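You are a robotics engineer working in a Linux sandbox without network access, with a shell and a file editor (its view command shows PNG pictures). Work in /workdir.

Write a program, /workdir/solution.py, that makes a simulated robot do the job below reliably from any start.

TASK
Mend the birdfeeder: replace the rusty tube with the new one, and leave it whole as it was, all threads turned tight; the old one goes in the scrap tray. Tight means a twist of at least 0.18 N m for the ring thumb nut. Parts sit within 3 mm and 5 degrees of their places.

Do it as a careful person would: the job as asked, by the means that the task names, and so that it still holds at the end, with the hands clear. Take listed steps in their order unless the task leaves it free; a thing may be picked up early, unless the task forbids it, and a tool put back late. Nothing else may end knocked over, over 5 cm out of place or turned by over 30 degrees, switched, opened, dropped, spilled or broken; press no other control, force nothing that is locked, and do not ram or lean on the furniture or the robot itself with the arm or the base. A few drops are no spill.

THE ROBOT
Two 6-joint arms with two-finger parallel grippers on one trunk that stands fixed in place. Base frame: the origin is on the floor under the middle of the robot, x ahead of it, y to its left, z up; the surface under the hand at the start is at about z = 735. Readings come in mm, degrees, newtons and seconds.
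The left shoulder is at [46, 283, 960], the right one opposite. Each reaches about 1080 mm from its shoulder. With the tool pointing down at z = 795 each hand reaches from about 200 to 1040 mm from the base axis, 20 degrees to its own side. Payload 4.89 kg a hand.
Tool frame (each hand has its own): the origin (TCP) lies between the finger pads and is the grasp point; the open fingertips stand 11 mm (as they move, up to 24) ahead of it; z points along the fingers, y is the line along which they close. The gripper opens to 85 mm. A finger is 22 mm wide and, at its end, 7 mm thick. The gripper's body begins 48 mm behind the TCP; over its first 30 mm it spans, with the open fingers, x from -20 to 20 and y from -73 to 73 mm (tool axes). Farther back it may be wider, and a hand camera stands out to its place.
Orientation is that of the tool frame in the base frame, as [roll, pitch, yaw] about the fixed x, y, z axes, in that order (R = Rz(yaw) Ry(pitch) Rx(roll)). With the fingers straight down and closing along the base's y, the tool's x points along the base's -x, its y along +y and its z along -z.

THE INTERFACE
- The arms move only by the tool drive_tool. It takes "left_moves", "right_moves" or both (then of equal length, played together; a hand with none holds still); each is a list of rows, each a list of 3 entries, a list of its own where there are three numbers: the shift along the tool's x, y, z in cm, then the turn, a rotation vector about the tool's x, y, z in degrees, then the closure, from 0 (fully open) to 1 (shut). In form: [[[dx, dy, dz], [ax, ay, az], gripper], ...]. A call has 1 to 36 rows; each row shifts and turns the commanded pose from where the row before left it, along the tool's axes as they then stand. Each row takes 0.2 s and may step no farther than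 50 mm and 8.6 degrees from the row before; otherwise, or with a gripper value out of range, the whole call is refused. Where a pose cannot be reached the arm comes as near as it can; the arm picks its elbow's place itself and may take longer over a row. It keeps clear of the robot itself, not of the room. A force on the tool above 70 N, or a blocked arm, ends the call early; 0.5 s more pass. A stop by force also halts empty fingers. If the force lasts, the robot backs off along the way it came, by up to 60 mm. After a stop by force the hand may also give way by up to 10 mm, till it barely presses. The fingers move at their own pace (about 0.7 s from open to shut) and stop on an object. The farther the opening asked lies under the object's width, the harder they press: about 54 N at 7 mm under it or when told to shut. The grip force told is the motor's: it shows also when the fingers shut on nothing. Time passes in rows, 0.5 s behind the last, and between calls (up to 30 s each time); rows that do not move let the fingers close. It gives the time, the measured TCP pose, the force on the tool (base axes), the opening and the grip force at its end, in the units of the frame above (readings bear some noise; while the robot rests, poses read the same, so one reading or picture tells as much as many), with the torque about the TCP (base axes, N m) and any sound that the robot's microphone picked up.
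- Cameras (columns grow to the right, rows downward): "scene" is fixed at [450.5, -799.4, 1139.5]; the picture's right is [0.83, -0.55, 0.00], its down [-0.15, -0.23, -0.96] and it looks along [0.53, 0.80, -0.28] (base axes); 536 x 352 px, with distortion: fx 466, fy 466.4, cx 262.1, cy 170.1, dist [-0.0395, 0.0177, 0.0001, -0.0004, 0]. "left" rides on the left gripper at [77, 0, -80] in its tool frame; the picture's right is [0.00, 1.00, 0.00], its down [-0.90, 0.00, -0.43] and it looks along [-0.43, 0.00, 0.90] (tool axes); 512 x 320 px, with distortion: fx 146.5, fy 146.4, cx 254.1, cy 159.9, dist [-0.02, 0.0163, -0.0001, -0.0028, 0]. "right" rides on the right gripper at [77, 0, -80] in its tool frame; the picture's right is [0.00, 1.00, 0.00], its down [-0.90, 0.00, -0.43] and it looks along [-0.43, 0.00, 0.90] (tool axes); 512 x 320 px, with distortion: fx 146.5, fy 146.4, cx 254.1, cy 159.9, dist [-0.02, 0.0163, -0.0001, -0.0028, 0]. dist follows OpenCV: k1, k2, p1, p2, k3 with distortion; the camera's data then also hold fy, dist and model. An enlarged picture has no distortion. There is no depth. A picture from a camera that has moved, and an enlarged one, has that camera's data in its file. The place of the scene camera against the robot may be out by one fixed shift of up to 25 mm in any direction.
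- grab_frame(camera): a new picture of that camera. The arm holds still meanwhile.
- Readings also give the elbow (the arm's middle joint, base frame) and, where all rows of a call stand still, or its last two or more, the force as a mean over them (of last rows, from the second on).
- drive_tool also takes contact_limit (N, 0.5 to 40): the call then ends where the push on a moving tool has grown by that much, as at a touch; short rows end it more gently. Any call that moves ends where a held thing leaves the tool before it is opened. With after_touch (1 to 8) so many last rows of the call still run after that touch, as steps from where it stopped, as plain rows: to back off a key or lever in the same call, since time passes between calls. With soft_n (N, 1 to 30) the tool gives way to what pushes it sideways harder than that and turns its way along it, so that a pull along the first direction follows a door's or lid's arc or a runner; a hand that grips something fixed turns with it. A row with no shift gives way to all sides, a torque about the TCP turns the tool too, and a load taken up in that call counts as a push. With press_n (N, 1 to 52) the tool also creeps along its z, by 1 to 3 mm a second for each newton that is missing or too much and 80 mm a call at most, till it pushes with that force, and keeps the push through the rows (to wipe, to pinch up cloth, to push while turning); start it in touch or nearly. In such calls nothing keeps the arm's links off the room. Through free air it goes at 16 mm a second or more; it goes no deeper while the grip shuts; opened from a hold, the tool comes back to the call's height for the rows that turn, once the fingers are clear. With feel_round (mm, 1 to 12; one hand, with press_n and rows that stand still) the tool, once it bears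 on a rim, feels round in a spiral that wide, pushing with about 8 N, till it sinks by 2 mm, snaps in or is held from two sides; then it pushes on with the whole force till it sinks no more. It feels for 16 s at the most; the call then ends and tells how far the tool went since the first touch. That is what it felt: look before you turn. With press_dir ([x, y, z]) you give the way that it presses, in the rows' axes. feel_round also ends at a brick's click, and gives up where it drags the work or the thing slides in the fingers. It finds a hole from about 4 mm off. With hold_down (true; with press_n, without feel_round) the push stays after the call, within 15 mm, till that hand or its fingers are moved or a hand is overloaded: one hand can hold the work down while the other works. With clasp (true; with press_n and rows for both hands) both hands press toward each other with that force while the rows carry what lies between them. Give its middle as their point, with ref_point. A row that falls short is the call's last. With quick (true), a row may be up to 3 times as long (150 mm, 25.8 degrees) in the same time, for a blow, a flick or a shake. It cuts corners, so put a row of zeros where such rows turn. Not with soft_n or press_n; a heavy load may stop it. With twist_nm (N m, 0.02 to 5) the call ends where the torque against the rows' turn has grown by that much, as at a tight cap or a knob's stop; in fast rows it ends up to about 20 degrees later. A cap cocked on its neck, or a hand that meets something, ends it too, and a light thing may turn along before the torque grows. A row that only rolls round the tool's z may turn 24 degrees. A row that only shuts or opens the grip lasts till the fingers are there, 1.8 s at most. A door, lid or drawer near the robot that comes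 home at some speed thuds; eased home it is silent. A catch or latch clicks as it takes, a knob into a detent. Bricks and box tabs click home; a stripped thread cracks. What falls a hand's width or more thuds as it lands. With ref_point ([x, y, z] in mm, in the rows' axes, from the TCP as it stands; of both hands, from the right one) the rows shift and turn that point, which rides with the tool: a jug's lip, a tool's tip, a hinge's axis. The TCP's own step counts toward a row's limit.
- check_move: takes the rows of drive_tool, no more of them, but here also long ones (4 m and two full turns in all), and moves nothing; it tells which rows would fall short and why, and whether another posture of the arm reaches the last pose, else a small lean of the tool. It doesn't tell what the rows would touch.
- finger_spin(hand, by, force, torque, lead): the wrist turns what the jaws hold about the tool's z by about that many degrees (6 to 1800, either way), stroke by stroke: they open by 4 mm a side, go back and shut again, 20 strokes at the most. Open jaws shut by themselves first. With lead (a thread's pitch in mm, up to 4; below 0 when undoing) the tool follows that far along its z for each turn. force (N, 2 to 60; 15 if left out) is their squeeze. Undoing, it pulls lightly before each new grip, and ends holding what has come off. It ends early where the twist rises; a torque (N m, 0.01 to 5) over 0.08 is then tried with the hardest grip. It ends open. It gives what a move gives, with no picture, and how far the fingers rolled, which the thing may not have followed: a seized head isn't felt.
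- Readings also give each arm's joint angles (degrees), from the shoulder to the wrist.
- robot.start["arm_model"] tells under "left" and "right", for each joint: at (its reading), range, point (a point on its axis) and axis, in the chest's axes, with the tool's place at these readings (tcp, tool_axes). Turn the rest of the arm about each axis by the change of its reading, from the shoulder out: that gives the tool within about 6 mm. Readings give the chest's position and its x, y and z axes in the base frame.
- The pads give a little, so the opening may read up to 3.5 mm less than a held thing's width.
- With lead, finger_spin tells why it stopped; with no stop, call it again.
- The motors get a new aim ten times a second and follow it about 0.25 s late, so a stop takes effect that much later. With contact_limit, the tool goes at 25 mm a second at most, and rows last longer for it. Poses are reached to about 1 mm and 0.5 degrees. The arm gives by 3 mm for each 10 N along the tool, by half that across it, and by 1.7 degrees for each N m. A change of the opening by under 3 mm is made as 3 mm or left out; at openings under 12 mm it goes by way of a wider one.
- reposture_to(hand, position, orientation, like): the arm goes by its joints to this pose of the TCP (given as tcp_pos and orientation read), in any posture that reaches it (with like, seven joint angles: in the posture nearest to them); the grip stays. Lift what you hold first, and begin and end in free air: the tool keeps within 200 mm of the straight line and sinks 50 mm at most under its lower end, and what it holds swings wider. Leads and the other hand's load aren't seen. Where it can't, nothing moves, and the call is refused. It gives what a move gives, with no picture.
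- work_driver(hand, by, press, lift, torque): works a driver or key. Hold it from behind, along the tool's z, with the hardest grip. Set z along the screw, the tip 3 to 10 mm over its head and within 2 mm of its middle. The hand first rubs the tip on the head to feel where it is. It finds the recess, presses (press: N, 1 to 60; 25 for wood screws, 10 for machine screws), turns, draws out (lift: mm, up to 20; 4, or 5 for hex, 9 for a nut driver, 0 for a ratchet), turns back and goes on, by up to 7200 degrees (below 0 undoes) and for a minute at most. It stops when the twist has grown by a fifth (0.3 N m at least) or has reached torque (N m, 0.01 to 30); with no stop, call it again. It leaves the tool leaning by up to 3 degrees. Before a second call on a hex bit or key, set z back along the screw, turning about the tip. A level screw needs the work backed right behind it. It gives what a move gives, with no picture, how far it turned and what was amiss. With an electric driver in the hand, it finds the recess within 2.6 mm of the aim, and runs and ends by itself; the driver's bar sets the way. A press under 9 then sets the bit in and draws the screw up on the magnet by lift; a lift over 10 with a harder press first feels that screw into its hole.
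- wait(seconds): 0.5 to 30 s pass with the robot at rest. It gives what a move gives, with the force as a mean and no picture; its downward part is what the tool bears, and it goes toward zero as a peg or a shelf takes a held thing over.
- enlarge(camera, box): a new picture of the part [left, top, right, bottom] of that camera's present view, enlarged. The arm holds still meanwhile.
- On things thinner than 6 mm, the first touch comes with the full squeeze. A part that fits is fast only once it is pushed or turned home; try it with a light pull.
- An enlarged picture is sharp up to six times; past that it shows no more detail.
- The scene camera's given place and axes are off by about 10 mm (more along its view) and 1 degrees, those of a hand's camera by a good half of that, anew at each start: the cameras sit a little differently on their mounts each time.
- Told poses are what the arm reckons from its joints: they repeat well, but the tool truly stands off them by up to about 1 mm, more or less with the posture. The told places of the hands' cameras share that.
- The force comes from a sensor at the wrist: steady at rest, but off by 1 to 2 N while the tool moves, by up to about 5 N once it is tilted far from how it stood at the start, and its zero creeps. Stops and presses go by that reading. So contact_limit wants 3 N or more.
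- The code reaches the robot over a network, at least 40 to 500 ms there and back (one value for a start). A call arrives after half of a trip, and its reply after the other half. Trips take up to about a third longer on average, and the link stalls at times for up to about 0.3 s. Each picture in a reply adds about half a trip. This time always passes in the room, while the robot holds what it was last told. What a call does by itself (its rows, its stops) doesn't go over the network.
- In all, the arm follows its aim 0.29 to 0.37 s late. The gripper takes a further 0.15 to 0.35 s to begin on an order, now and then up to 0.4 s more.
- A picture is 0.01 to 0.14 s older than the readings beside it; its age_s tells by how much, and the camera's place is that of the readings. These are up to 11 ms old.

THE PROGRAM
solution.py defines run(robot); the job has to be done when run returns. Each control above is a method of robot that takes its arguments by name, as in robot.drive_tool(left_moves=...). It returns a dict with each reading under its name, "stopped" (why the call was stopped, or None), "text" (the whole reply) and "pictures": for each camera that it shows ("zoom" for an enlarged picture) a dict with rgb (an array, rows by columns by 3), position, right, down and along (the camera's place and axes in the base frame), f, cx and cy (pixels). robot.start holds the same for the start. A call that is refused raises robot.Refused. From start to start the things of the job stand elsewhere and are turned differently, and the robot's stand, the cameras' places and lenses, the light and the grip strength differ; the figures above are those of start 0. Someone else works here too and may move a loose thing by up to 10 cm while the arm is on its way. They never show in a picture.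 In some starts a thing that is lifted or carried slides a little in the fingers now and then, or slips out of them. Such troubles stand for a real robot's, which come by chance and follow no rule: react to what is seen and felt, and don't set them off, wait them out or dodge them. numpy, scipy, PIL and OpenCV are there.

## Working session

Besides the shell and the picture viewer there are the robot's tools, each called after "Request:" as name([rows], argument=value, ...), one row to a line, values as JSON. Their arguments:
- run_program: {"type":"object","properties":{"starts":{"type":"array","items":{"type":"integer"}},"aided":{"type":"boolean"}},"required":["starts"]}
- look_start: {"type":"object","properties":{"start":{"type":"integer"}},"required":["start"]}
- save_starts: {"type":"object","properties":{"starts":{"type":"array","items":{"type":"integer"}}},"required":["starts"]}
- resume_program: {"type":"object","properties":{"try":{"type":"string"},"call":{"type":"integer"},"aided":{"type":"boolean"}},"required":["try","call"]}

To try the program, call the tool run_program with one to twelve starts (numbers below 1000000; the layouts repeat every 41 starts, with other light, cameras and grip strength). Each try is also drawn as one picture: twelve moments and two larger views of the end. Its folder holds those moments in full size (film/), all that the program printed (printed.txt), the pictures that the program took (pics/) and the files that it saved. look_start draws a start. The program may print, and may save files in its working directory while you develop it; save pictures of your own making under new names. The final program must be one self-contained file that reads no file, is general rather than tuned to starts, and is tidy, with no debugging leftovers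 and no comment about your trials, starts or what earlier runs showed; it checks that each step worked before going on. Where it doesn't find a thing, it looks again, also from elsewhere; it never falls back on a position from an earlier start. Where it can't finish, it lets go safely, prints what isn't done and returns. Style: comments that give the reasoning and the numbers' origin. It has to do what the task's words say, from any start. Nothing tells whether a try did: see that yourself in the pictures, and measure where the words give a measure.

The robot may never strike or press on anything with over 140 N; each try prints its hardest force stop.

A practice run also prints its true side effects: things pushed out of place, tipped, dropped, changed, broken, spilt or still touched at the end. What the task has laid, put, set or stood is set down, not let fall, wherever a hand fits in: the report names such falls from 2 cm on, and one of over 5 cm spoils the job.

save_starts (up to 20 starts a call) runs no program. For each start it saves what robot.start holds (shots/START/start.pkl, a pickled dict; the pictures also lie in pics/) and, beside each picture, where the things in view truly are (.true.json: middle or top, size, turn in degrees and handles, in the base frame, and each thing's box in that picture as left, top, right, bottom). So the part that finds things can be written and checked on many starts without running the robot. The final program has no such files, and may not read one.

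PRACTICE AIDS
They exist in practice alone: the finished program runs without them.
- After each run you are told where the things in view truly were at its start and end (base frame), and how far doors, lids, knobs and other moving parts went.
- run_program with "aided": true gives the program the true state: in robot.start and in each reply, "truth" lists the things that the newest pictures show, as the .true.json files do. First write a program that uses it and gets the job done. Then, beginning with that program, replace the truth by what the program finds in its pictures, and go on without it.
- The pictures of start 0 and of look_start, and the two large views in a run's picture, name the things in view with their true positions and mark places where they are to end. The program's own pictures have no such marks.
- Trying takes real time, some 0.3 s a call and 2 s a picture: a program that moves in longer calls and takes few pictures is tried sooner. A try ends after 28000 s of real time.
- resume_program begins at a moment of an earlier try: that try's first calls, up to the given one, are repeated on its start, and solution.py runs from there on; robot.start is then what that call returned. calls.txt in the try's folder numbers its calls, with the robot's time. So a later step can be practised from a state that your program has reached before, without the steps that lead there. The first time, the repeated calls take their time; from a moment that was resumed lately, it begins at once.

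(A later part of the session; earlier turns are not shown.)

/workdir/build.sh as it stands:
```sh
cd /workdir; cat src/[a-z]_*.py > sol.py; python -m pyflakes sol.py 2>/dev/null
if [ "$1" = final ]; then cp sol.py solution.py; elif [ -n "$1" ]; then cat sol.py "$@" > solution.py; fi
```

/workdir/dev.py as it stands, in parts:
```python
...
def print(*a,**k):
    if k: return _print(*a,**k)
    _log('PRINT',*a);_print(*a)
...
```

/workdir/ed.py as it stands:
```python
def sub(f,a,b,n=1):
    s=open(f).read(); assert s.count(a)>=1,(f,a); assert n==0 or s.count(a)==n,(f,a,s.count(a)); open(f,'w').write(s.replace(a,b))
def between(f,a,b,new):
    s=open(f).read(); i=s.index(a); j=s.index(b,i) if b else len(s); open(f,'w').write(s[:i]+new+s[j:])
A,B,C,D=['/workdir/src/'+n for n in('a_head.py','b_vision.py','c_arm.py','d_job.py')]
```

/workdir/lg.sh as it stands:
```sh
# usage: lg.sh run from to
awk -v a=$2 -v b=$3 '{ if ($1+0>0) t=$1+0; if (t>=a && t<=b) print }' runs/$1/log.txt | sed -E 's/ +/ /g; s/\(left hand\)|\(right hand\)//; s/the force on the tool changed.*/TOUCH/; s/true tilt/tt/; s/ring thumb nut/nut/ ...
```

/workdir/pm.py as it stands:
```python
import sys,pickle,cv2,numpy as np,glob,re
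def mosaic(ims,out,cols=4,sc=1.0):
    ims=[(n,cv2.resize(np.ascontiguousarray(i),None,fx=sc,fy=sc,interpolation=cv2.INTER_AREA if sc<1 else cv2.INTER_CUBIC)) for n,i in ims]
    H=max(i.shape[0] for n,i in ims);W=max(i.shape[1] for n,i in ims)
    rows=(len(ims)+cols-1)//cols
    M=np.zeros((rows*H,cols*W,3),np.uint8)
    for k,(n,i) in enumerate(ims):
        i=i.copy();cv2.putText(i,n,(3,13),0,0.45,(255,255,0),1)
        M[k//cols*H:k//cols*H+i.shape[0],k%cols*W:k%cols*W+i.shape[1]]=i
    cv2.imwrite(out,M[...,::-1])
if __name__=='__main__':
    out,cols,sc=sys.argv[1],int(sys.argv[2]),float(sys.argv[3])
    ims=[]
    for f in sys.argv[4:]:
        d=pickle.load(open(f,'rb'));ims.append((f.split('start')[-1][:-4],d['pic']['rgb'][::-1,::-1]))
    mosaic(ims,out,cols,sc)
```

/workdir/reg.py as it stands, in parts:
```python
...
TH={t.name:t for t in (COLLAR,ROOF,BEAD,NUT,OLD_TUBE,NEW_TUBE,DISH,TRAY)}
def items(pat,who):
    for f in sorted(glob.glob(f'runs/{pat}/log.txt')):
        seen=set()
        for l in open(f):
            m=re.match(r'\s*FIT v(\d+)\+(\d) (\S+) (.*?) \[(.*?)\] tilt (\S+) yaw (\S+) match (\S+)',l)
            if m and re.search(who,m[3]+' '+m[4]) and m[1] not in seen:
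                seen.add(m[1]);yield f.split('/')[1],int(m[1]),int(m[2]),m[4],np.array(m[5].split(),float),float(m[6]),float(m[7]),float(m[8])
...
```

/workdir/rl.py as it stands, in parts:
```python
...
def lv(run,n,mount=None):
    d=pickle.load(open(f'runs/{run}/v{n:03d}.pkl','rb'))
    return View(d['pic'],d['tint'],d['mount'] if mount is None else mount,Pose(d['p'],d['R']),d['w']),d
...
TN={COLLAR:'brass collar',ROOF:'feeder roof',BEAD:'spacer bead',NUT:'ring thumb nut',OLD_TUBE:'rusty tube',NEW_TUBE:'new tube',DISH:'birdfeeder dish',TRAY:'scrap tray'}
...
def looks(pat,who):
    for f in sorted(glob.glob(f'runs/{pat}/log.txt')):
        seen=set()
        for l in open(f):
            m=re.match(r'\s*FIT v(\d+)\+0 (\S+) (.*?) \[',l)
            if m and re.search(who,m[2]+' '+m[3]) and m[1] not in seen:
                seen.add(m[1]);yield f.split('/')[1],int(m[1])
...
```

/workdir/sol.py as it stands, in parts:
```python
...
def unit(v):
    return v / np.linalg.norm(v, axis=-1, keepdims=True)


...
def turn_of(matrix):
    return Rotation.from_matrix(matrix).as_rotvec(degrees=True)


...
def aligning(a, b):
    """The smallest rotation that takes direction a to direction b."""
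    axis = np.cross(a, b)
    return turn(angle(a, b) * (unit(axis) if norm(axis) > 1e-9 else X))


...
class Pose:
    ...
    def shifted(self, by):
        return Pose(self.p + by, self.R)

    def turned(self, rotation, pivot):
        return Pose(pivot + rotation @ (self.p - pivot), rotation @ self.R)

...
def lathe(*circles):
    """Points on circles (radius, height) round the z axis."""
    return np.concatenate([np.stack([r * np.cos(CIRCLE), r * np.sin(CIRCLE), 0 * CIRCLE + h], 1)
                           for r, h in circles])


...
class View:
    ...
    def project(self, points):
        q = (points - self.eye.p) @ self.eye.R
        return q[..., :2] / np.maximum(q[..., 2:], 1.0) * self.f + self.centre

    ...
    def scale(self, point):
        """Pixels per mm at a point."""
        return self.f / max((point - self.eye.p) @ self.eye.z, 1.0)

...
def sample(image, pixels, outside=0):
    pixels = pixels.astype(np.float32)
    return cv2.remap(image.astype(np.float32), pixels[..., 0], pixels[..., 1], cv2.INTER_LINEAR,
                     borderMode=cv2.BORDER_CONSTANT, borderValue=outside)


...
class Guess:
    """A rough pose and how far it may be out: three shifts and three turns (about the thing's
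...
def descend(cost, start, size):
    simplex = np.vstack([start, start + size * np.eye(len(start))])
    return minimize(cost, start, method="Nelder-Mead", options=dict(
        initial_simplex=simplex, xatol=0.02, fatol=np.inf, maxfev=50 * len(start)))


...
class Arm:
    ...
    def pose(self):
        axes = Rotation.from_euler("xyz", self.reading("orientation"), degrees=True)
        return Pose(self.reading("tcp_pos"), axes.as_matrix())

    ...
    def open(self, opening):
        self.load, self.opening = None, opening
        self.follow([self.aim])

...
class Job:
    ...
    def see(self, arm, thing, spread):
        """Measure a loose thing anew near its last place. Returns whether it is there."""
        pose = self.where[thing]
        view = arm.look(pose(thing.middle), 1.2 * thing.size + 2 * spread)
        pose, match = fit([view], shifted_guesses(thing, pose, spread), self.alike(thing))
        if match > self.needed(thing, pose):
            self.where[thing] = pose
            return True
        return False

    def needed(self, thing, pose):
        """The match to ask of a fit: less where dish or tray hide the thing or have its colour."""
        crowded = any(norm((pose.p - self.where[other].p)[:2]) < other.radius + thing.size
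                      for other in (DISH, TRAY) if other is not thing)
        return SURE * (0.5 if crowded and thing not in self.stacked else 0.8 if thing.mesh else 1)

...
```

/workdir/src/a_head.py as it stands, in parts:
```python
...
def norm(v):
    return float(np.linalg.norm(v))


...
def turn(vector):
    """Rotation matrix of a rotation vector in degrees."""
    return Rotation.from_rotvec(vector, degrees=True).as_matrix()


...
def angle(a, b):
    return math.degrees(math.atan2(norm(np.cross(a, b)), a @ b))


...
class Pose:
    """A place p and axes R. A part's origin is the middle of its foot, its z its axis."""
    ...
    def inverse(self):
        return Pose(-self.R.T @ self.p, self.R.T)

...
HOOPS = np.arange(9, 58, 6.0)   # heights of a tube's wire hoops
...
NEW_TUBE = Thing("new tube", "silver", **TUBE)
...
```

```bash
cd /workdir; python - <<'E'
from ed import *
sub(D,'''        """Measure a loose thing anew near its last place. Returns whether it is there."""
''','''        """Measure a loose thing anew near its last place. Returns whether it is there. A close
        look only confirms an earlier one and shows every flaw, so less is asked of it."""
''')
sub(D,'''        if match > self.needed(thing, pose):
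            self.where[thing] = pose
            return True''','''        if match > self.needed(thing, pose) * (0.7 if spread < 10 else 1):
            self.where[thing] = pose
            return True''')
E
sh lg.sh 015_start8 385 450; echo; sh lg.sh 015_start0 425 510
```

```text
 387.3 r move<rise<take n11 [865.4 148.9 957.6] [-180. 35. -150.3] F [-1.8 -0.6 -1.3] Mz -0.06 w 53.5 55.7 j -2.2 
 390.0 r travel<put_on n5 [844.5 -2.6 957.3] [180. 34.9 -160. ] F [-1.9 -0.7 -1.2] Mz -0.01 w 53.5 56.0 j -0.6 
 FIT v65+0 see_dish<centre<put_on dish [848.9 -1.5 735. ] tilt 0.0 yaw 0 match 1.00 err [-0.1 -0.5] tt 0 yaw -90.0
 FIT v66+0 see_load<centre<put_on new tube [845.4 -2.5 896.8] tilt 0.1 yaw -10 match 0.66 err [-5.5 -2.5 3.8] tt 0 yaw -177.0
 FIT v66+0 see_load<centre<put_on new tube [845. -2.8 896.5] tilt 1.5 yaw -10 match 0.79 err [-5.1 -2.5 3.4] tt 0 yaw -177.0
 392.4 r move<settle<centre n1 [848.8 -0.6 954.6] [180. 34.9 -160. ] F [-2.2 -0.8 -1.2] Mz -0.01 w 53.5 55.1 j -0.6 
 393.4 r move<settle<centre n1 [848.2 -1.5 953.5] [180. 34.9 -160. ] F [-2.2 -0.7 -1.2] Mz -0.03 w 53.5 55.7 j -0.7 
 399.5 r probe<lower<put_on n26 [847.4 -1.2 823.4] [180. 34.9 -160. ] F [-1.9 -0.7 -0.8] Mz -0.05 w 53.5 55.2 j -0.6 
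 FIT v67+0 see_dish<centre<put_on dish [848.8 -1.5 735. ] tilt 0.0 yaw 0 match 0.97 err [-0.2 -0.5] tt 0 yaw -90.0
 FIT v68+0 see_load<centre<put_on new tube [851.8 -0.4 754.6] tilt 0.1 yaw -10 match 0.68 err [-2.1 -1.4 -5.4] tt 0 yaw -177.0
 FIT v68+0 see_load<centre<put_on new tube [848.7 -1.4 766.7] tilt 4.1 yaw -10 match 0.69 err [-7.7 -3.3 6.6] tt 0 yaw -177.0
 401.9 r move<settle<centre n1 [843.8 -2.1 829.6] [180. 34.9 -160. ] F [-1.8 -0.8 -1.7] Mz -0.03 w 53.5 55.4 j -0.6 
 402.9 r move<settle<centre n1 [843.8 -2. 830.7] [180. 34.9 -160. ] F [-2.1 -0.8 -1.3] Mz -0.01 w 53.5 55.9 j -0.6 
 FIT v69+0 see_dish<centre<put_on dish [848.5 -1.4 735. ] tilt 0.0 yaw 0 match 1.00 err [-0.5 -0.4] tt 0 yaw -90.0
 FIT v70+0 see_load<centre<put_on new tube [848.2 -1. 755.5] tilt 0.1 yaw -10 match 0.72 err [-1.7 -1. -11.5] tt 0 yaw -177.0
 FIT v70+0 see_load<centre<put_on new tube [844.4 -3. 769.9] tilt 1.8 yaw -10 match 0.72 err [-4.5 -2.6 2.9] tt 0 yaw -177.0
 405.3 r move<settle<centre n1 [843.9 -1.9 837.2] [180. 34.9 -160. ] F [-2.2 -0.6 -1.4] Mz -0.05 w 53.5 55.3 j -0.6 
 FIT v71+0 see_dish<centre<put_on dish [848.7 -1.5 735. ] tilt 0.0 yaw 0 match 0.98 err [-0.3 -0.5] tt 0 yaw -90.0
 FIT v72+0 see_load<centre<put_on new tube [848.5 -1.1 761.3] tilt 0.1 yaw -10 match 0.75 err [-1.4 -1.1 -11.7] tt 0 yaw -177.0
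 FIT v72+0 see_load<centre<put_on new tube [847.8 -1.4 756.3] tilt 7.6 yaw -10 match 0.82 err [2.2 0.2 -17. ] tt 0 yaw -177.0
 407.8 r move<settle<centre n2 [834.6 -5.6 841.1] [179.8 42.5 -160.3] F [-2.1 -1. -1.6] Mz 0.0 w 53.5 55.4 j -0.3 
 411.1 r probe<lower<put_on n12 [835. -5.7 816.8] [179.8 42.5 -160.3] F [-2. -0.8 -1.2] Mz -0.02 w 53.5 55.7 j -0.4 
 414.1 r move<rise<travel n11 [834.7 -5.6 973.6] [179.8 42.5 -160.3] F [-2.1 -1.3 -1.4] Mz 0.01 w 53.5 55.5 j -0.4 
 415.4 r travel<put_on n2 [843.4 -3.2 977. ] [-179.8 35.2 -160. ] F [-2.2 -0.8 -1.6] Mz -0.01 w 53.5 55.3 j -0.6 
 FIT v73+0 see_dish<centre<put_on dish [848.8 -1.3 735. ] tilt 0.0 yaw 0 match 1.00 err [-0.2 -0.3] tt 0 yaw -90.0
 FIT v74+0 see_load<centre<put_on new tube [849.5 -1.5 889.9] tilt 7.3 yaw -10 match 0.66 err [3.7 1.2 -24.4] tt 0 yaw -177.0
 FIT v74+0 see_load<centre<put_on new tube [849.5 -1.6 890.1] tilt 7.0 yaw -10 match 0.66 err [3.6 1. -24.2] tt 0 yaw -177.0
 417.9 r move<settle<centre n2 [832.1 -7. 978.9] [179.8 42.4 -160.3] F [-2.1 -1. -1.4] Mz -0.01 w 53.5 55.6 j -0.4 
 FIT v75+0 see_dish<centre<put_on dish [849.1 -1.6 735. ] tilt 0.0 yaw 0 match 1.00 err [0.1 -0.6] tt 0 yaw -90.0
 FIT v76+0 see_load<centre<put_on new tube [847.9 -1.2 892.7] tilt 0.2 yaw -10 match 0.59 err [6. 1.8 -23.3] tt 7 yaw -177.0
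 FIT v76+0 see_load<centre<put_on new tube [850.5 -0.3 899.3] tilt 5.7 yaw -10 match 0.76 err [12. 3.9 -16.9] tt 7 yaw -177.0
 420.3 r move<settle<centre n1 [822.9 -10.8 971.1] [180. 47.9 -160.1] F [-2.4 -0.9 -1.2] Mz -0.02 w 53.5 55.2 j -0.5 
 FIT v77+0 see_dish<centre<put_on dish [848.6 -1.6 735. ] tilt 0.0 yaw 0 match 1.00 err [-0.4 -0.6] tt 0 yaw -90.0
 FIT v78+0 see_load<centre<put_on new tube [850.1 -2.2 893.1] tilt 0.2 yaw -10 match 0.66 err [15.2 4.9 -15.9] tt 13 yaw -178.0
 FIT v78+0 see_load<centre<put_on new tube [852.3 -1.1 893.3] tilt 1.7 yaw -10 match 0.69 err [16.3 5.5 -15.7] tt 13 yaw -178.0
 422.6 r move<settle<centre n1 [821.1 -10.1 971.5] [-179.5 48.2 -159.7] F [-2. -1.2 -1.4] Mz 0.02 w 53.5 54.9 j -0.6 
 427.5 r probe<lower<put_on n26 [822.2 -10.5 880.5] [179.9 48.5 -160.2] F [0.7 0.1 -1.4] Mz -0.02 w 53.5 55.2 j -0.4 row 21 : TOUCH
 434.1 r put_on n1 [825.2 -9.4 821.3] [-179.6 47.9 -160.4] F [-2.1 -0.9 -0.2] Mz 0.01 w 53.5 55.0 j -0.1 row 1 : it sank and bears again, or is held from two sides; the commanded pos the rig
 435.6 r open<release<seat n1 [825.2 -9.4 821.3] [-179.6 47.8 -160.5] F [-2.4 -1.1 -1. ] Mz 0.0 w 75.6 0.2 j -0.1 
 437.0 r move<withdraw<put_on n3 [793.9 -20.3 851.2] [-179.6 47.9 -160.5] F [-1.9 -0.8 -1.3] Mz -0.04 w 75.6 0.0 j -0.1 
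 FIT v79+0 see_dish<check_seat<put_on dish [847.6 -1.8 735. ] tilt 0.0 yaw 0 match 0.89 err [-1.4 -0.8] tt 0 yaw -90.0
 FIT v80+0 check_seat<put_on new tube [847.9 -1.9 745.7] tilt 0.0 yaw -10 match 1.30 err [-2.1 -0.9 -0.3] tt 0 yaw 179.0
 440.0 r move<rise<travel n2 [793.6 -20. 918.8] [-179.6 48. -160.5] F [-2.3 -1.3 -1.2] Mz 0.0 w 78.5 0.0 j 0.0 
 442.3 r travel<take n7 [707. -138.4 907.8] [179.9 0. -164.9] F [-0.2 0.2 0.1] Mz 0.02 w 78.5 0.1 j -2.6 
 FIT v81+0 see<take collar [706.2 -138.8 735. ] tilt 0.0 yaw 0 match 0.87 err [-0.8 -0.8 0.4] tt 0 yaw -110.0
 444.4 r move<take n4 [706.2 -138.4 777.6] [180. -0.1 -164.9] F [-0.7 -0.2 0.4] Mz 0.03 w 78.5 0.0 j -2.5 
 FIT v82+0 see<take collar [706.3 -138.8 735. ] tilt 0.0 yaw 0 match 0.88 err [-0.7 -0.8 0.4] tt 0 yaw -110.0
 445.9 r move<settle<take n1 [706.1 -138.4 778. ] [180. 0. -164.9] F [-0.5 -0.1 0.1] Mz 0.03 w 78.5 0.0 j -2.5 
 447.4 r probe<take n3 [705.9 -139.4 762.9] [180. 0. -164.9] F [0. 0.3 0.4] Mz 0.02 w 78.5 0.0 j -2.6 
 FIT v83+0 see<take collar [706.6 -138.9 735. ] tilt 0.0 yaw 0 match 0.77 err [-0.4 -0.9 0.4] tt 0 yaw -110.0
 450.0 r close<take n1 [706. -139.3 763.3] [179.9 0. -164.9] F [-0.3 0. 0.6] Mz 0.01 w 54.1 55.1 j -2.6 

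 426.7 r travel<take n13 [890.3 150.1 911.1] [-179.8 39.9 -150.2] F [0.3 4.2 1.8] Mz -0.3 w 76.4 0.1 j -2.7 
 FIT v56+0 see<take new tube [918.4 166.6 735. ] tilt 0.0 yaw 0 match 1.36 err [-0.6 -0.4 0. ] tt 0 yaw -68.0
 429.4 r move<take n3 [889.9 149.9 833. ] [-179.8 40. -150.2] F [0.9 4.3 2.3] Mz -0.27 w 76.4 0.0 j -2.7 
 FIT v57+0 see<take new tube [919.1 166.8 735. ] tilt 0.0 yaw 0 match 1.22 err [0.1 -0.2 0. ] tt 0 yaw -68.0
 431.6 r move<settle<take n1 [890.3 149.7 832.4] [-179.8 39.9 -149.7] F [0.8 4.2 2.2] Mz -0.27 w 76.4 0.0 j -3.1 
 434.6 r probe<take n9 [915.1 164.7 798.1] [-179.8 39.9 -149.7] F [0.3 4.3 2.2] Mz -0.29 w 76.4 0.1 j -3.0 
 FIT v58+0 see<take new tube [919.5 166.5 735. ] tilt 0.0 yaw 0 match 0.62 err [0.5 -0.5 0. ] tt 0 yaw -68.0
 438.2 r close<take n1 [915.9 164.1 798.2] [-179.8 39.9 -149.7] F [0. 4.3 2.1] Mz -0.29 w 53.2 53.2 j -3.0 
 441.6 r move<rise<take n11 [916.1 164.2 956.9] [-179.8 39.9 -149.7] F [0.7 4.8 1.2] Mz -0.33 w 53.2 52.9 j -3.0 
 443.9 r travel<put_on n6 [846.5 -2.2 956.2] [179.9 39.9 -159.9] F [1.3 4.9 1.6] Mz -0.35 w 53.2 53.1 j -0.7 
 FIT v59+0 see_dish<centre<put_on dish [850.6 -1.3 735. ] tilt 0.0 yaw 0 match 1.00 err [0.6 -0.3] tt 0 yaw -90.0
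 FIT v60+0 see_load<centre<put_on new tube [847.8 -2.2 895.5] tilt 0.1 yaw -10 match 0.52 err [-2.1 -2.2 2.5] tt 0 yaw -79.0
 FIT v60+0 see_load<centre<put_on new tube [854.5 1.7 894.2] tilt 2.5 yaw -10 match 0.64 err [6.1 2.2 1.2] tt 0 yaw -79.0
 447.2 r move<settle<centre n1 [841.1 -5.9 954.7] [179.9 42.6 -159.9] F [0.9 5.1 1.5] Mz -0.4 w 53.2 52.8 j -0.8 
 448.5 r move<settle<centre n1 [840.3 -5.3 954.8] [179.9 42.5 -159.9] F [1.4 4.9 1.4] Mz -0.37 w 53.2 52.9 j -0.8 
 FIT v61+0 see_dish<centre<put_on dish [850.6 -1.3 735. ] tilt 0.0 yaw 0 match 1.00 err [0.6 -0.3] tt 0 yaw -90.0
 FIT v62+0 see_load<centre<put_on new tube [849.8 -2.1 894.3] tilt 0.1 yaw -10 match 0.61 err [4.7 0.8 2.3] tt 3 yaw -79.0
 FIT v62+0 see_load<centre<put_on new tube [854.8 1. 892.9] tilt 8.7 yaw -10 match 0.72 err [15. 5.8 0.5] tt 3 yaw -79.0
 452.2 r move<settle<centre n2 [826.6 -10.9 952. ] [179.9 51.3 -159.9] F [1. 6. 2.1] Mz -0.55 w 53.2 52.3 j -0.7 
 FIT v63+0 see_dish<centre<put_on dish [850.4 -1.4 735. ] tilt 0.0 yaw 0 match 1.00 err [0.4 -0.4] tt 0 yaw -90.0
 FIT v64+0 see_load<centre<put_on new tube [848.7 -1.6 887.4] tilt 0.1 yaw -10 match 0.53 err [13.6 5.3 -2.6] tt 11 yaw -78.0
 FIT v64+0 see_load<centre<put_on new tube [849.3 -2. 890.7] tilt 7.3 yaw -10 match 0.58 err [10. 3.4 0.4] tt 11 yaw -78.0
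 455.9 r move<settle<centre n2 [835.2 -7.4 956.6] [-180. 43.8 -159.8] F [0.7 5.3 1.1] Mz -0.44 w 53.2 53.0 j -0.8 
 462.3 r probe<lower<put_on n26 [835.7 -7.3 826.6] [-179.9 43.9 -159.8] F [0.7 5.2 2.1] Mz -0.41 w 53.2 52.9 j -0.8 
 FIT v65+0 see_dish<centre<put_on dish [850.6 -1. 735. ] tilt 0.0 yaw 0 match 0.90 err [0.6 -0. ] tt 0 yaw -90.0
 FIT v66+0 see_load<centre<put_on new tube [847.3 -3.3 765.2] tilt 0.2 yaw -10 match 0.68 err [6.4 1.8 1.2] tt 4 yaw -79.0
 FIT v66+0 see_load<centre<put_on new tube [846.5 -3.3 764.5] tilt 1.5 yaw -10 match 0.72 err [6.3 2.1 0.5] tt 4 yaw -79.0
 465.5 r move<settle<centre n1 [838.3 -4.9 822.2] [-179.9 43.8 -159.8] F [0.6 4.7 1.9] Mz -0.37 w 53.2 52.9 j -0.8 
 466.9 r move<settle<centre n1 [839.4 -6. 823.4] [-179.9 43.8 -159.8] F [0.7 5.1 1.8] Mz -0.43 w 53.2 52.5 j -0.8 
 468.2 r move<settle<centre n1 [838.5 -5.3 823.2] [179.7 44.3 -160.1] F [0.7 5.2 1.7] Mz -0.41 w 53.2 52.6 j -0.6 
 FIT v67+0 see_dish<centre<put_on dish [850.7 -1.1 735. ] tilt 0.0 yaw 0 match 0.97 err [0.7 -0.1] tt 0 yaw -90.0
 FIT v68+0 see_load<centre<put_on new tube [849.4 -1.6 762.1] tilt 0.3 yaw -10 match 0.66 err [5.3 1.3 1.1] tt 4 yaw -79.0
 FIT v68+0 see_load<centre<put_on new tube [849.5 -1.5 761.6] tilt 0.6 yaw -10 match 0.67 err [5.9 1.5 0.6] tt 4 yaw -79.0
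 471.7 r move<settle<centre n1 [840.6 -4.5 822.7] [179.6 44.2 -160.1] F [0.5 5.2 1.7] Mz -0.42 w 53.2 52.7 j -0.6 
 473.7 r probe<lower<put_on n12 [841. -4.4 817.4] [-179.9 44.1 -159.8] F [2.1 5.4 2.4] Mz -0.41 w 53.2 52.4 j -0.8 row 5 : TOUCH
 492.4 r put_on n1 [846.8 -3.2 808.8] [179.5 42.8 -158.4] F [-5.2 11.9 9.3] Mz -0.36 w 53.2 52.2 j -2.2 the right tool went since the first touch: [5.0, 0.9, -1.9]
 494.7 r open<release<seat n1 [846.6 -3.2 808.8] [179.4 42.9 -158.4] F [1. 5.1 2.1] Mz -0.38 w 76.0 0.2 j -2.2 
 496.4 r move<withdraw<put_on n3 [821. -19.1 837.6] [-179.3 42.6 -157.9] F [1.2 5.1 1.5] Mz -0.4 w 76.0 0.1 j -2.8 
 FIT v69+0 see_dish<check_seat<put_on dish [850.4 -1.1 735. ] tilt 0.0 yaw 0 match 0.87 err [0.4 -0.1] tt 0 yaw -90.0
 FIT v70+0 check_seat<put_on new tube [850.3 -1.4 746.1] tilt 0.0 yaw -8 match 1.32 err [0.3 -0.4 0.1] tt 0 yaw -78.0
 500.0 r move<rise<travel n3 [821.1 -19.2 911.8] [-179.3 42.5 -157.9] F [0.9 5.3 1.5] Mz -0.42 w 76.0 0.0 j -2.8 
 502.6 r travel<take n7 [706.6 -137.6 907.8] [179.9 0.2 -168.7] F [0.2 0.1 0.1] Mz 0.0 w 76.0 0.1 j 1.3 
 FIT v71+0 see<take collar [706.6 -137.5 735. ] tilt 0.0 yaw -20 match 0.81 err [0.6 -0.5 0.4] tt 0 yaw -110.0
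 505.4 r move<take n4 [706.6 -136.9 777.3] [180. 0.1 -168.6] F [0. 0. 0.1] Mz 0.02 w 76.0 0.0 j 1.3 
 FIT v72+0 see<take collar [706.6 -137.9 735. ] tilt 0.0 yaw -20 match 0.91 err [0.6 -0.9 0.4] tt 0 yaw -110.0
 507.5 r move<settle<take n1 [706.1 -137.6 777.7] [180. 0.1 -168.6] F [-0.1 0.2 -0.1] Mz 0.0 w 76.0 0.1 j 1.3 
 509.2 r probe<take n3 [706. -137.8 762.5] [180. 0.1 -168.6] F [0.2 0.5 -0.1] Mz 0.01 w 76.0 0.1 j 1.3 
 FIT v73+0 see<take collar [706.8 -137.7 735. ] tilt 0.0 yaw -20 match 0.85 err [0.8 -0.7 0.4] tt 0 yaw -110.0
```

```bash
cd /workdir; cat > t.py <<'E'
from rl import *
ims=[]
for run,n in [('015_start8',66),('015_start8',68),('015_start0',60),('015_start0',66),('015_start3',None),('015_start3',None)]:
    if n is None:
        L=list(looks(run,'see_load.*new tube'));n=L[0][1] if len(ims)==4 else L[-1][1]
    v,d=lv(run,n);t=d['truth']['new tube'];p=Pose(np.array(t['centre'])-Z*36)
    s=v.scale(p(NEW_TUBE.middle));sz=int(s*105)
    im=cv2.getRectSubPix(v.rgb.astype(np.uint8),(sz,sz),tuple(v.project(p(NEW_TUBE.middle))))[::-1,::-1]
    ims.append((f'{run} {n} {s:.1f}',cv2.resize(np.ascontiguousarray(im),(500,500),interpolation=cv2.INTER_CUBIC)))
    print(v.rgb.shape,(v.eye.p-p.p),t)
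mosaic(ims,'v/a.png',3,1)
E
sh build.sh; python t.py
```

```text
(320, 512, 3) [-108.3  -41.4   81.2] {'name': 'new tube', 'centre': [851.0, 0.0, 929.0], 'size': [54.0, 54.0, 72.0], 'yaw': -177.0, 'tilt': 0, 'foot_top_z': [893.0, 966.0]}
(320, 512, 3) [-107.9  -40.9   80.6] {'name': 'new tube', 'centre': [854.0, 1.0, 796.0], 'size': [54.0, 54.0, 72.0], 'yaw': -177.0, 'tilt': 0, 'foot_top_z': [760.0, 832.0]}
(320, 512, 3) [-102.6  -40.8   77.6] {'name': 'new tube', 'centre': [850.0, 0.0, 929.0], 'size': [54.0, 54.0, 72.0], 'yaw': -79.0, 'tilt': 0, 'foot_top_z': [893.0, 965.0]}
(320, 512, 3) [-105.3  -41.3   69.8] {'name': 'new tube', 'centre': [841.0, -5.0, 800.0], 'size': [54.0, 54.0, 72.0], 'yaw': -79.0, 'tilt': 4, 'foot_top_z': [762.0, 838.0]}
(320, 512, 3) [-109.1   25.2   79.3] {'name': 'new tube', 'centre': [749.0, 100.0, 929.0], 'size': [54.0, 54.0, 72.0], 'yaw': -75.0, 'tilt': 0, 'foot_top_z': [893.0, 965.0]}
(320, 512, 3) [-108.6   24.9   79.6] {'name': 'new tube', 'centre': [751.0, 99.0, 798.0], 'size': [54.0, 54.0, 72.0], 'yaw': -75.0, 'tilt': 0, 'foot_top_z': [762.0, 834.0]}
```

View /workdir/v/a.png

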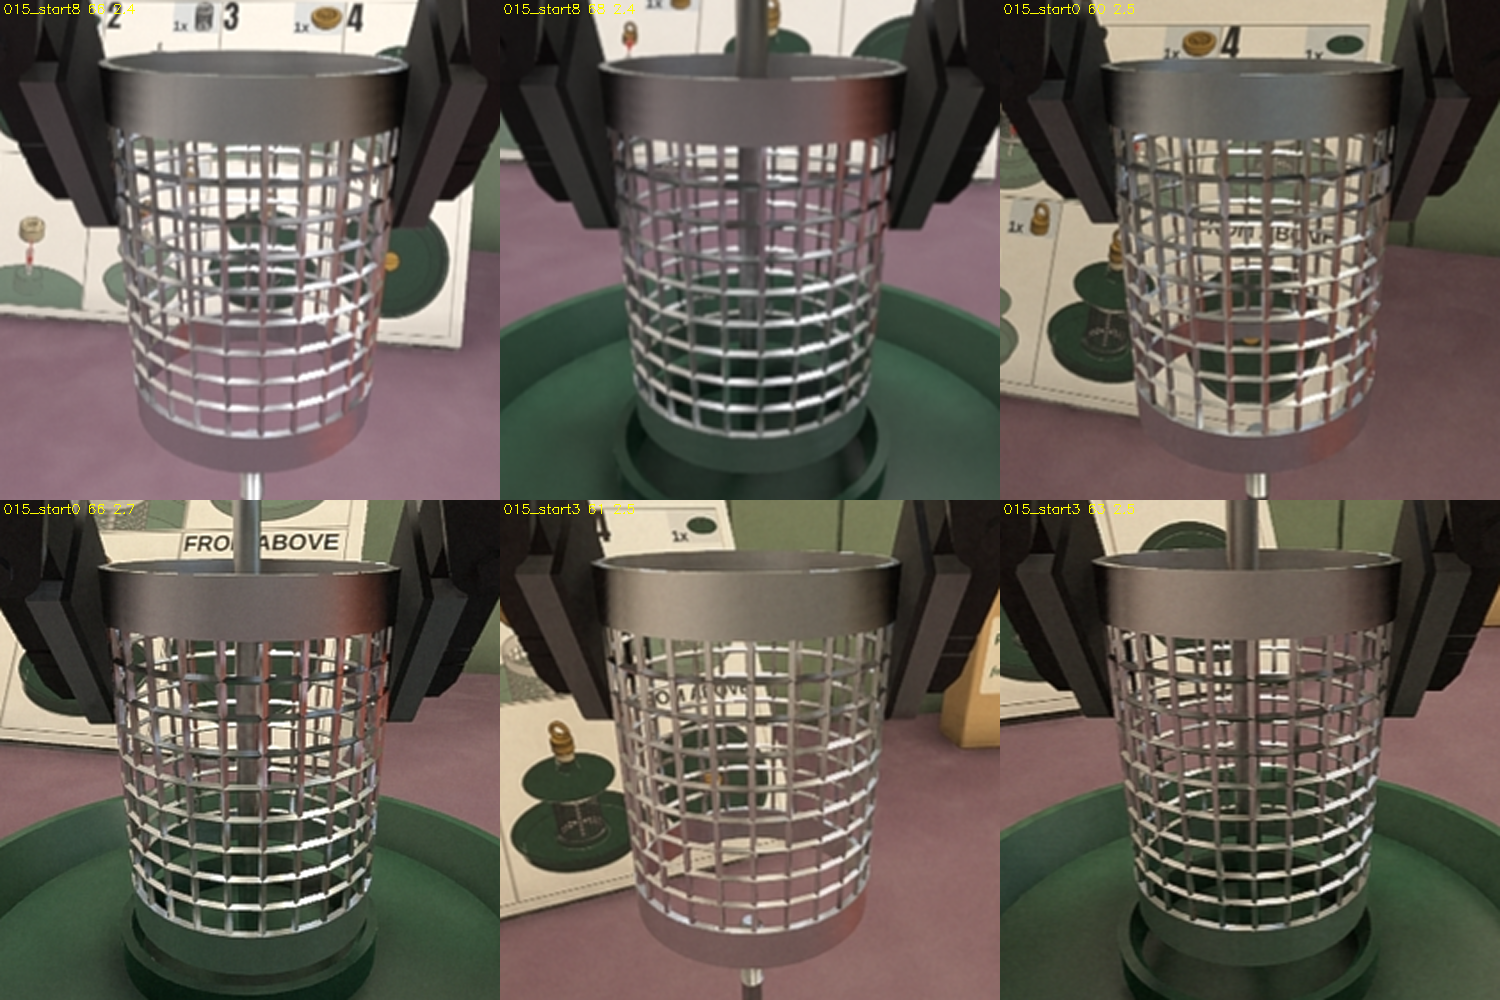

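```bash
cd /workdir; cat > t.py <<'E'
from reg import *
# true centre of the held part in tool axes, at each see_load, against its median over all runs
import collections
G=collections.defaultdict(list)
for it in items('01[235]*','see_load'):
    run,n,k,th,p,tilt,yaw,m0=it
    d=pickle.load(open(f'runs/{run}/v{n:03d}.pkl','rb'));t=d['truth'][TN[TH[th]]]
    c=Pose(d['p'],d['R']).inverse()(np.array(t['centre']))
    G[th].append((run,n,c,t['tilt'],angle(d['R'][:,2],-Z),tilt,m0))
for th,L in G.items():
    med=np.median([l[2] for l in L],0);print(th,len(L),med)
    for run,n,c,tt,lean,tilt,m in L:
        if norm(c-med)>2.6 or (tt>1 and th!='new tube'): print('   ',run,n,c-med,'tt',tt,f'lean {lean:.0f} fit tilt {tilt} {m}')
E
python t.py 2>&1 | cut -c1-110
```

```text
ring thumb nut 32 [ 0.1 -0.1 22.9]
    013_start1 41 [-0.2  0.7  3.8] tt 0 lean 0 fit tilt 0.1 0.92
    015_start5 152 [ 8.2 -0.2 -7.9] tt 20 lean 55 fit tilt 19.9 0.91
spacer bead 27 [ 0.  -0.  18.8]
    013_start1 126 [ 0.2  0.9 -0.2] tt 180 lean 0 fit tilt 0.0 0.95
roof 27 [-0.1  0.1 25.2]
brass collar 26 [-0.2 -0.  18.9]
    013_start1 69 [0.3 1.3 2.6] tt 0 lean 0 fit tilt 0.0 0.77
rusty tube 14 [11.8 -0.1 25.8]
    015_start1 66 [ 3.2  0.5 -0.5] tt 3 lean 35 fit tilt 0.1 0.98
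    015_start31 61 [-2.2 -0.8  1.4] tt 0 lean 35 fit tilt 0.1 0.98
new tube 36 [11.8 -0.  25.6]
    015_start0 60 [ 2.6  0.9 -2.1] tt 0 lean 40 fit tilt 0.1 0.52
    015_start0 62 [ 2.5  0.5 -2.3] tt 3 lean 43 fit tilt 0.1 0.61
    015_start0 64 [ 2.7  0.8 -2.1] tt 11 lean 51 fit tilt 0.1 0.53
    015_start0 66 [ 2.5  0.4 -2.4] tt 4 lean 44 fit tilt 0.2 0.68
    015_start0 68 [ 2.3  0.2 -2.7] tt 4 lean 44 fit tilt 0.3 0.66
    015_start25 68 [ 1.7  1.8 -1.3] tt 0 lean 35 fit tilt 0.2 0.84
```

```bash
cd /workdir; cat > t2.py <<'E'
from reg import *
# unwrap the near side of the tube at the true pose, for a look at the profile
rows=[]
L=list(items('01[35]*','see_load.*new tube'))
def tpose3(d):
    t=d['truth']['new tube'];tool=Pose(d['p'],d['R']);c=np.array(t['centre'])
    lean=angle(tool.z,-Z)
    best=min((turn(s*t['tilt']*tool.R[:,1]) for s in(1,-1)),key=lambda R:abs(angle(R@Z,-tool.z)-37))
    return Pose(c-best@Z*36,best)
if __name__=='__main__':
  ims=[]
  for run,n,*_ in L[::3]:
    v,d=lv(run,n);p=tpose3(d);e=p.inverse()(v.eye.p);a0=math.atan2(e[1],e[0])
    a,h=np.meshgrid(a0+np.radians(np.arange(-75,75,.7)),np.arange(80,-8,-.25))
    im=sample(v.rgb,v.project(p(np.stack([26.8*np.cos(a),26.8*np.sin(a),h],-1)))).astype(np.uint8)
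    for hh in [0,8,62,72,*HOOPS]: im[int((80-hh)*4),:8]=(255,0,0) if hh in HOOPS else (0,255,0)
    ims.append((f'{run[9:]}:{n}',im))
  mosaic(ims,'v/a.png',6,1.15)
E
python t2.py
```

```text
(no output)
```

View /workdir/v/a.png

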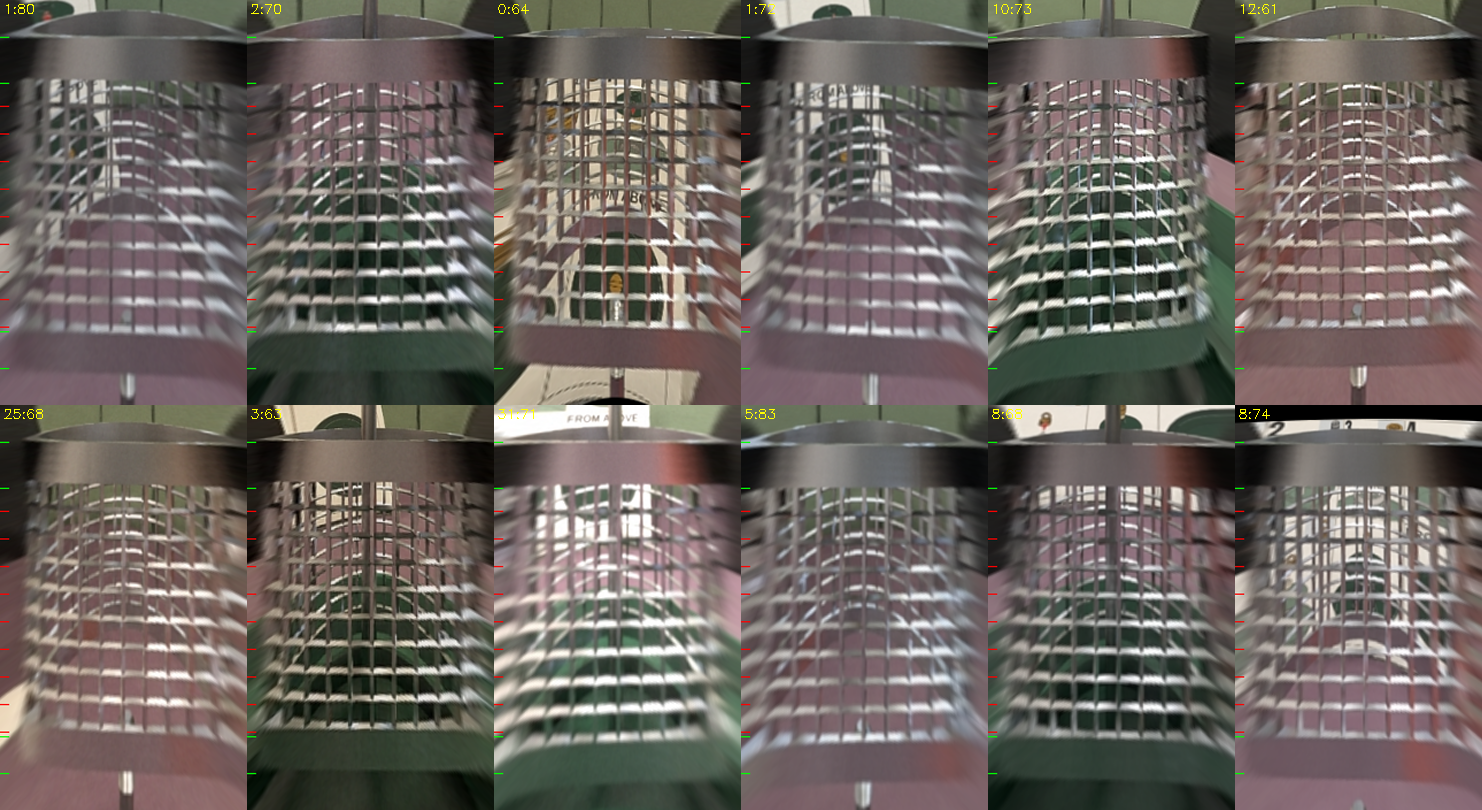

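```bash
cd /workdir; cat > t3.py <<'E'
from t2 import *
import sol
def fit_hoops(views, guess, x, scatter, W=(1,1,0.15)):
    hoops = lathe(*[(26.3, h) for h in HOOPS], (26.2, 72), (26.2, 72))[::3]
    bands = lathe(*[(27, h) for h in (9, 11, 61, 63, 72, 72, 2, 4.5, 7, 65, 67.5, 70)])[::3]
    points = np.concatenate([hoops, hoops + 3 * Z, hoops - 3 * Z])
    data=[]
    for view in views:
        scale=view.scale(guess.pose.p)
        light=cv2.GaussianBlur(np.log(view.light), (0, 0), 0.4*scale)
        rough=np.tanh(np.hypot(*np.gradient(light))*scale/W[2])
        eye=guess(x).inverse()(view.eye.p)
        sight=unit(eye-hoops)
        w=(1+(hoops[:,:2]@eye[:2]>0)*np.clip((abs(sight[:,2])-0.3)/0.05,-1,1))
        front=np.clip((unit(bands*(1,1,0))*unit(eye-bands)).sum(1)-0.3,0,1)
        data.append((np.where(view.clear,light,np.nan),np.where(view.clear,rough,np.nan),w/w.sum(),front*np.repeat([1,-1],len(bands)//2)/(front.sum()/2+10)))
    def score(settings,parts=False):
        poses=[guess(s) for s in settings]
        world = np.array([p(points) for p in poses]);wb=np.array([p(bands) for p in poses])
        a=b=0
        for view,(light,rough,w,wf) in zip(views,data):
            on, over, under = np.split(sample(light, view.project(world), np.nan), 3, 1)
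            a=a+np.nan_to_num(np.tanh((on - (over + under) / 2) / 0.2))@w
            b=b+np.nan_to_num(sample(rough,view.project(wb),np.nan)-0.4)@wf
        if parts: return 2*a/len(views),b/len(views)
        return (2*W[0]*a+W[1]*b)/len(views)
    starts = x + np.random.default_rng(0).normal(0, scatter, (400 * guess.count, guess.count))
    scores = np.concatenate([score(batch) for batch in np.split(starts, guess.count)])
    found = min((descend(lambda s: 0.004 * s @ s - score([s])[0], starts[i], 0.1)
                 for i in np.argsort(-scores)[:6]), key=lambda result: result.fun)
    return guess(found.x), score([found.x])[0],[float(q[0]) for q in score([found.x],True)]
def one(a):
    (run,n,*_),W=a
    v,d=lv(run,n);t=tpose3(d);tool=Pose(d['p'],d['R']);rng=np.random.default_rng(n);out=[]
    for k in range(2):
        g=t.turned(turn(rng.uniform(-5,5)*tool.R[:,1]),t(57*Z)).shifted(tool.R@(rng.uniform(-4,4,3)*[1,0,1]))
        G=Guess(NEW_TUBE,g,(4,.7,4,0,6,0),tool.R)
        p,m,parts=fit_hoops([v],G,np.zeros(4),0.8,W) if W else (*sol.fit_hoops([v],G,np.zeros(4),0.8),[0,0])
        e=p.p-t.p;fw=unit(tool.z*[1,1,0])
        out.append((e@fw,e@tool.R[:,1],e[2],turn_of(aligning(t.z,p.z))@tool.R[:,1],m,*parts))
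    return out
if __name__=='__main__':
    np.set_printoptions(precision=2)
    for W in [None,(1,0,.15),(1,1,.15),(1,2,.15),(1,2,.3),(0,1,.15)]:
        R=np.array(Pool(2).map(one,[(l,W) for l in L])).reshape(-1,7)
        print(W,'med',np.median(R,0),'|err| p50',np.percentile(abs(R[:,:4]-np.median(R[:,:4],0)),50,0),'p90',np.percentile(abs(R[:,:4]-np.median(R[:,:4],0)),90,0),'max',abs(R[:,:4]).max(0))
E
export OMP_NUM_THREADS=1; time python t3.py
```

```text
None med [-0.48 -0.08  0.42  0.05  0.8   0.    0.  ] |err| p50 [1.4  0.52 0.56 0.9 ] p90 [5.41 0.98 3.15 5.3 ] max [ 7.56  1.68 12.07  9.1 ]
(1, 0, 0.15) med [-1.39 -0.11  0.49  0.34  0.96  0.96  0.33] |err| p50 [0.7  0.46 0.26 0.53] p90 [3.01 0.82 2.93 1.41] max [5.17 1.78 5.59 9.8 ]
(1, 1, 0.15) med [-1.   -0.15  0.42  0.02  1.37  0.94  0.43] |err| p50 [0.69 0.46 0.21 0.38] p90 [1.72 0.91 0.97 1.46] max [3.1  1.82 3.65 6.02]
(1, 2, 0.15) med [-0.91 -0.15  0.42 -0.1   1.78  0.93  0.43] |err| p50 [0.72 0.38 0.23 0.36] p90 [1.77 0.98 0.85 1.38] max [3.18 1.89 3.11 5.27]
(1, 2, 0.3) med [-0.99 -0.1   0.44 -0.03  1.59  0.94  0.34] |err| p50 [0.67 0.47 0.26 0.33] p90 [1.66 1.21 0.88 1.36] max [5.63 1.78 3.06 5.16]
(0, 1, 0.15) med [-1.04 -0.04  0.76 -0.92  0.44  0.58  0.44] |err| p50 [0.65 0.39 1.06 1.32] p90 [1.64 0.81 2.51 3.83] max [3.6  1.08 5.19 5.6 ]
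real	0m56.158s
user	1m29.399s
sys	0m11.688s
```

```bash
cd /workdir; python - <<'E'
s=open('t3.py').read()
s=s.replace("hoops = lathe(*[(26.3, h) for h in HOOPS], (26.2, 72), (26.2, 72))[::3]","hoops = lathe(*[(W[3], h+W[4]) for h in HOOPS], (W[5], 72), (W[5], 72))[::3]")
s=s.replace("for W in [None,(1,0,.15),(1,1,.15),(1,2,.15),(1,2,.3),(0,1,.15)]:","for W in [(1,1.5,.15,26.3,0,26.2),(1,1.5,.15,26.7,0,26.5),(1,1.5,.15,26.3,.4,26.5),(1,1.5,.15,26.7,.4,26.5)]:")
s+='''        for i in np.argsort(-abs(R[:,0]))[:3]: print('    ',L[i//2][:2],R[i])
'''
open('t3.py','w').write(s)
E
export OMP_NUM_THREADS=1; time python t3.py
```

```text
(1, 1.5, 0.15, 26.3, 0, 26.2) med [-0.97 -0.14  0.39 -0.01  1.57  0.94  0.43] |err| p50 [0.74 0.45 0.22 0.35] p90 [1.79 0.94 0.85 1.45] max [3.1  1.85 3.59 5.84]
     ('015_start31', 71) [-3.1   0.56  0.47  0.17  1.58  0.91  0.45]
     ('015_start31', 71) [-3.04  0.59  0.43  0.19  1.52  0.85  0.45]
     ('015_start31', 67) [-3.02  0.29  0.65 -0.2   1.51  0.97  0.36]
(1, 1.5, 0.15, 26.7, 0, 26.5) med [-0.61 -0.18  0.25  0.17  1.53  0.9   0.42] |err| p50 [0.68 0.48 0.26 0.39] p90 [1.71 1.12 1.01 1.49] max [3.   1.82 3.59 5.83]
     ('015_start31', 71) [-3.    0.83  0.31  0.44  1.55  0.89  0.44]
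     ('015_start31', 71) [-2.8   0.49  0.32  0.45  1.46  0.82  0.43]
     ('015_start31', 67) [-2.77  0.32  0.5   0.04  1.46  0.93  0.35]
(1, 1.5, 0.15, 26.3, 0.4, 26.5) med [-1.14 -0.13  0.28  0.08  1.57  0.94  0.43] |err| p50 [0.66 0.44 0.26 0.3 ] p90 [1.71 1.01 0.83 1.31] max [3.37 1.84 3.23 5.47]
     ('015_start31', 71) [-3.37  0.36  0.35  0.51  1.6   0.93  0.44]
     ('015_start31', 71) [-3.34  0.34  0.31  0.56  1.54  0.88  0.44]
     ('015_start31', 67) [-3.27  0.18  0.55  0.02  1.49  0.97  0.35]
(1, 1.5, 0.15, 26.7, 0.4, 26.5) med [-0.84 -0.17  0.16  0.25  1.53  0.91  0.43] |err| p50 [0.57 0.5  0.3  0.41] p90 [1.7  1.01 0.77 1.42] max [3.24 1.83 3.26 5.58]
     ('015_start31', 71) [-3.24  0.34  0.24  0.71  1.51  0.86  0.44]
     ('015_start31', 71) [-3.24  0.35  0.24  0.7   1.57  0.91  0.44]
     ('015_start31', 67) [-3.05  0.25  0.46  0.1   1.47  0.93  0.36]
real	0m40.324s
user	1m4.361s
sys	0m7.646s
```

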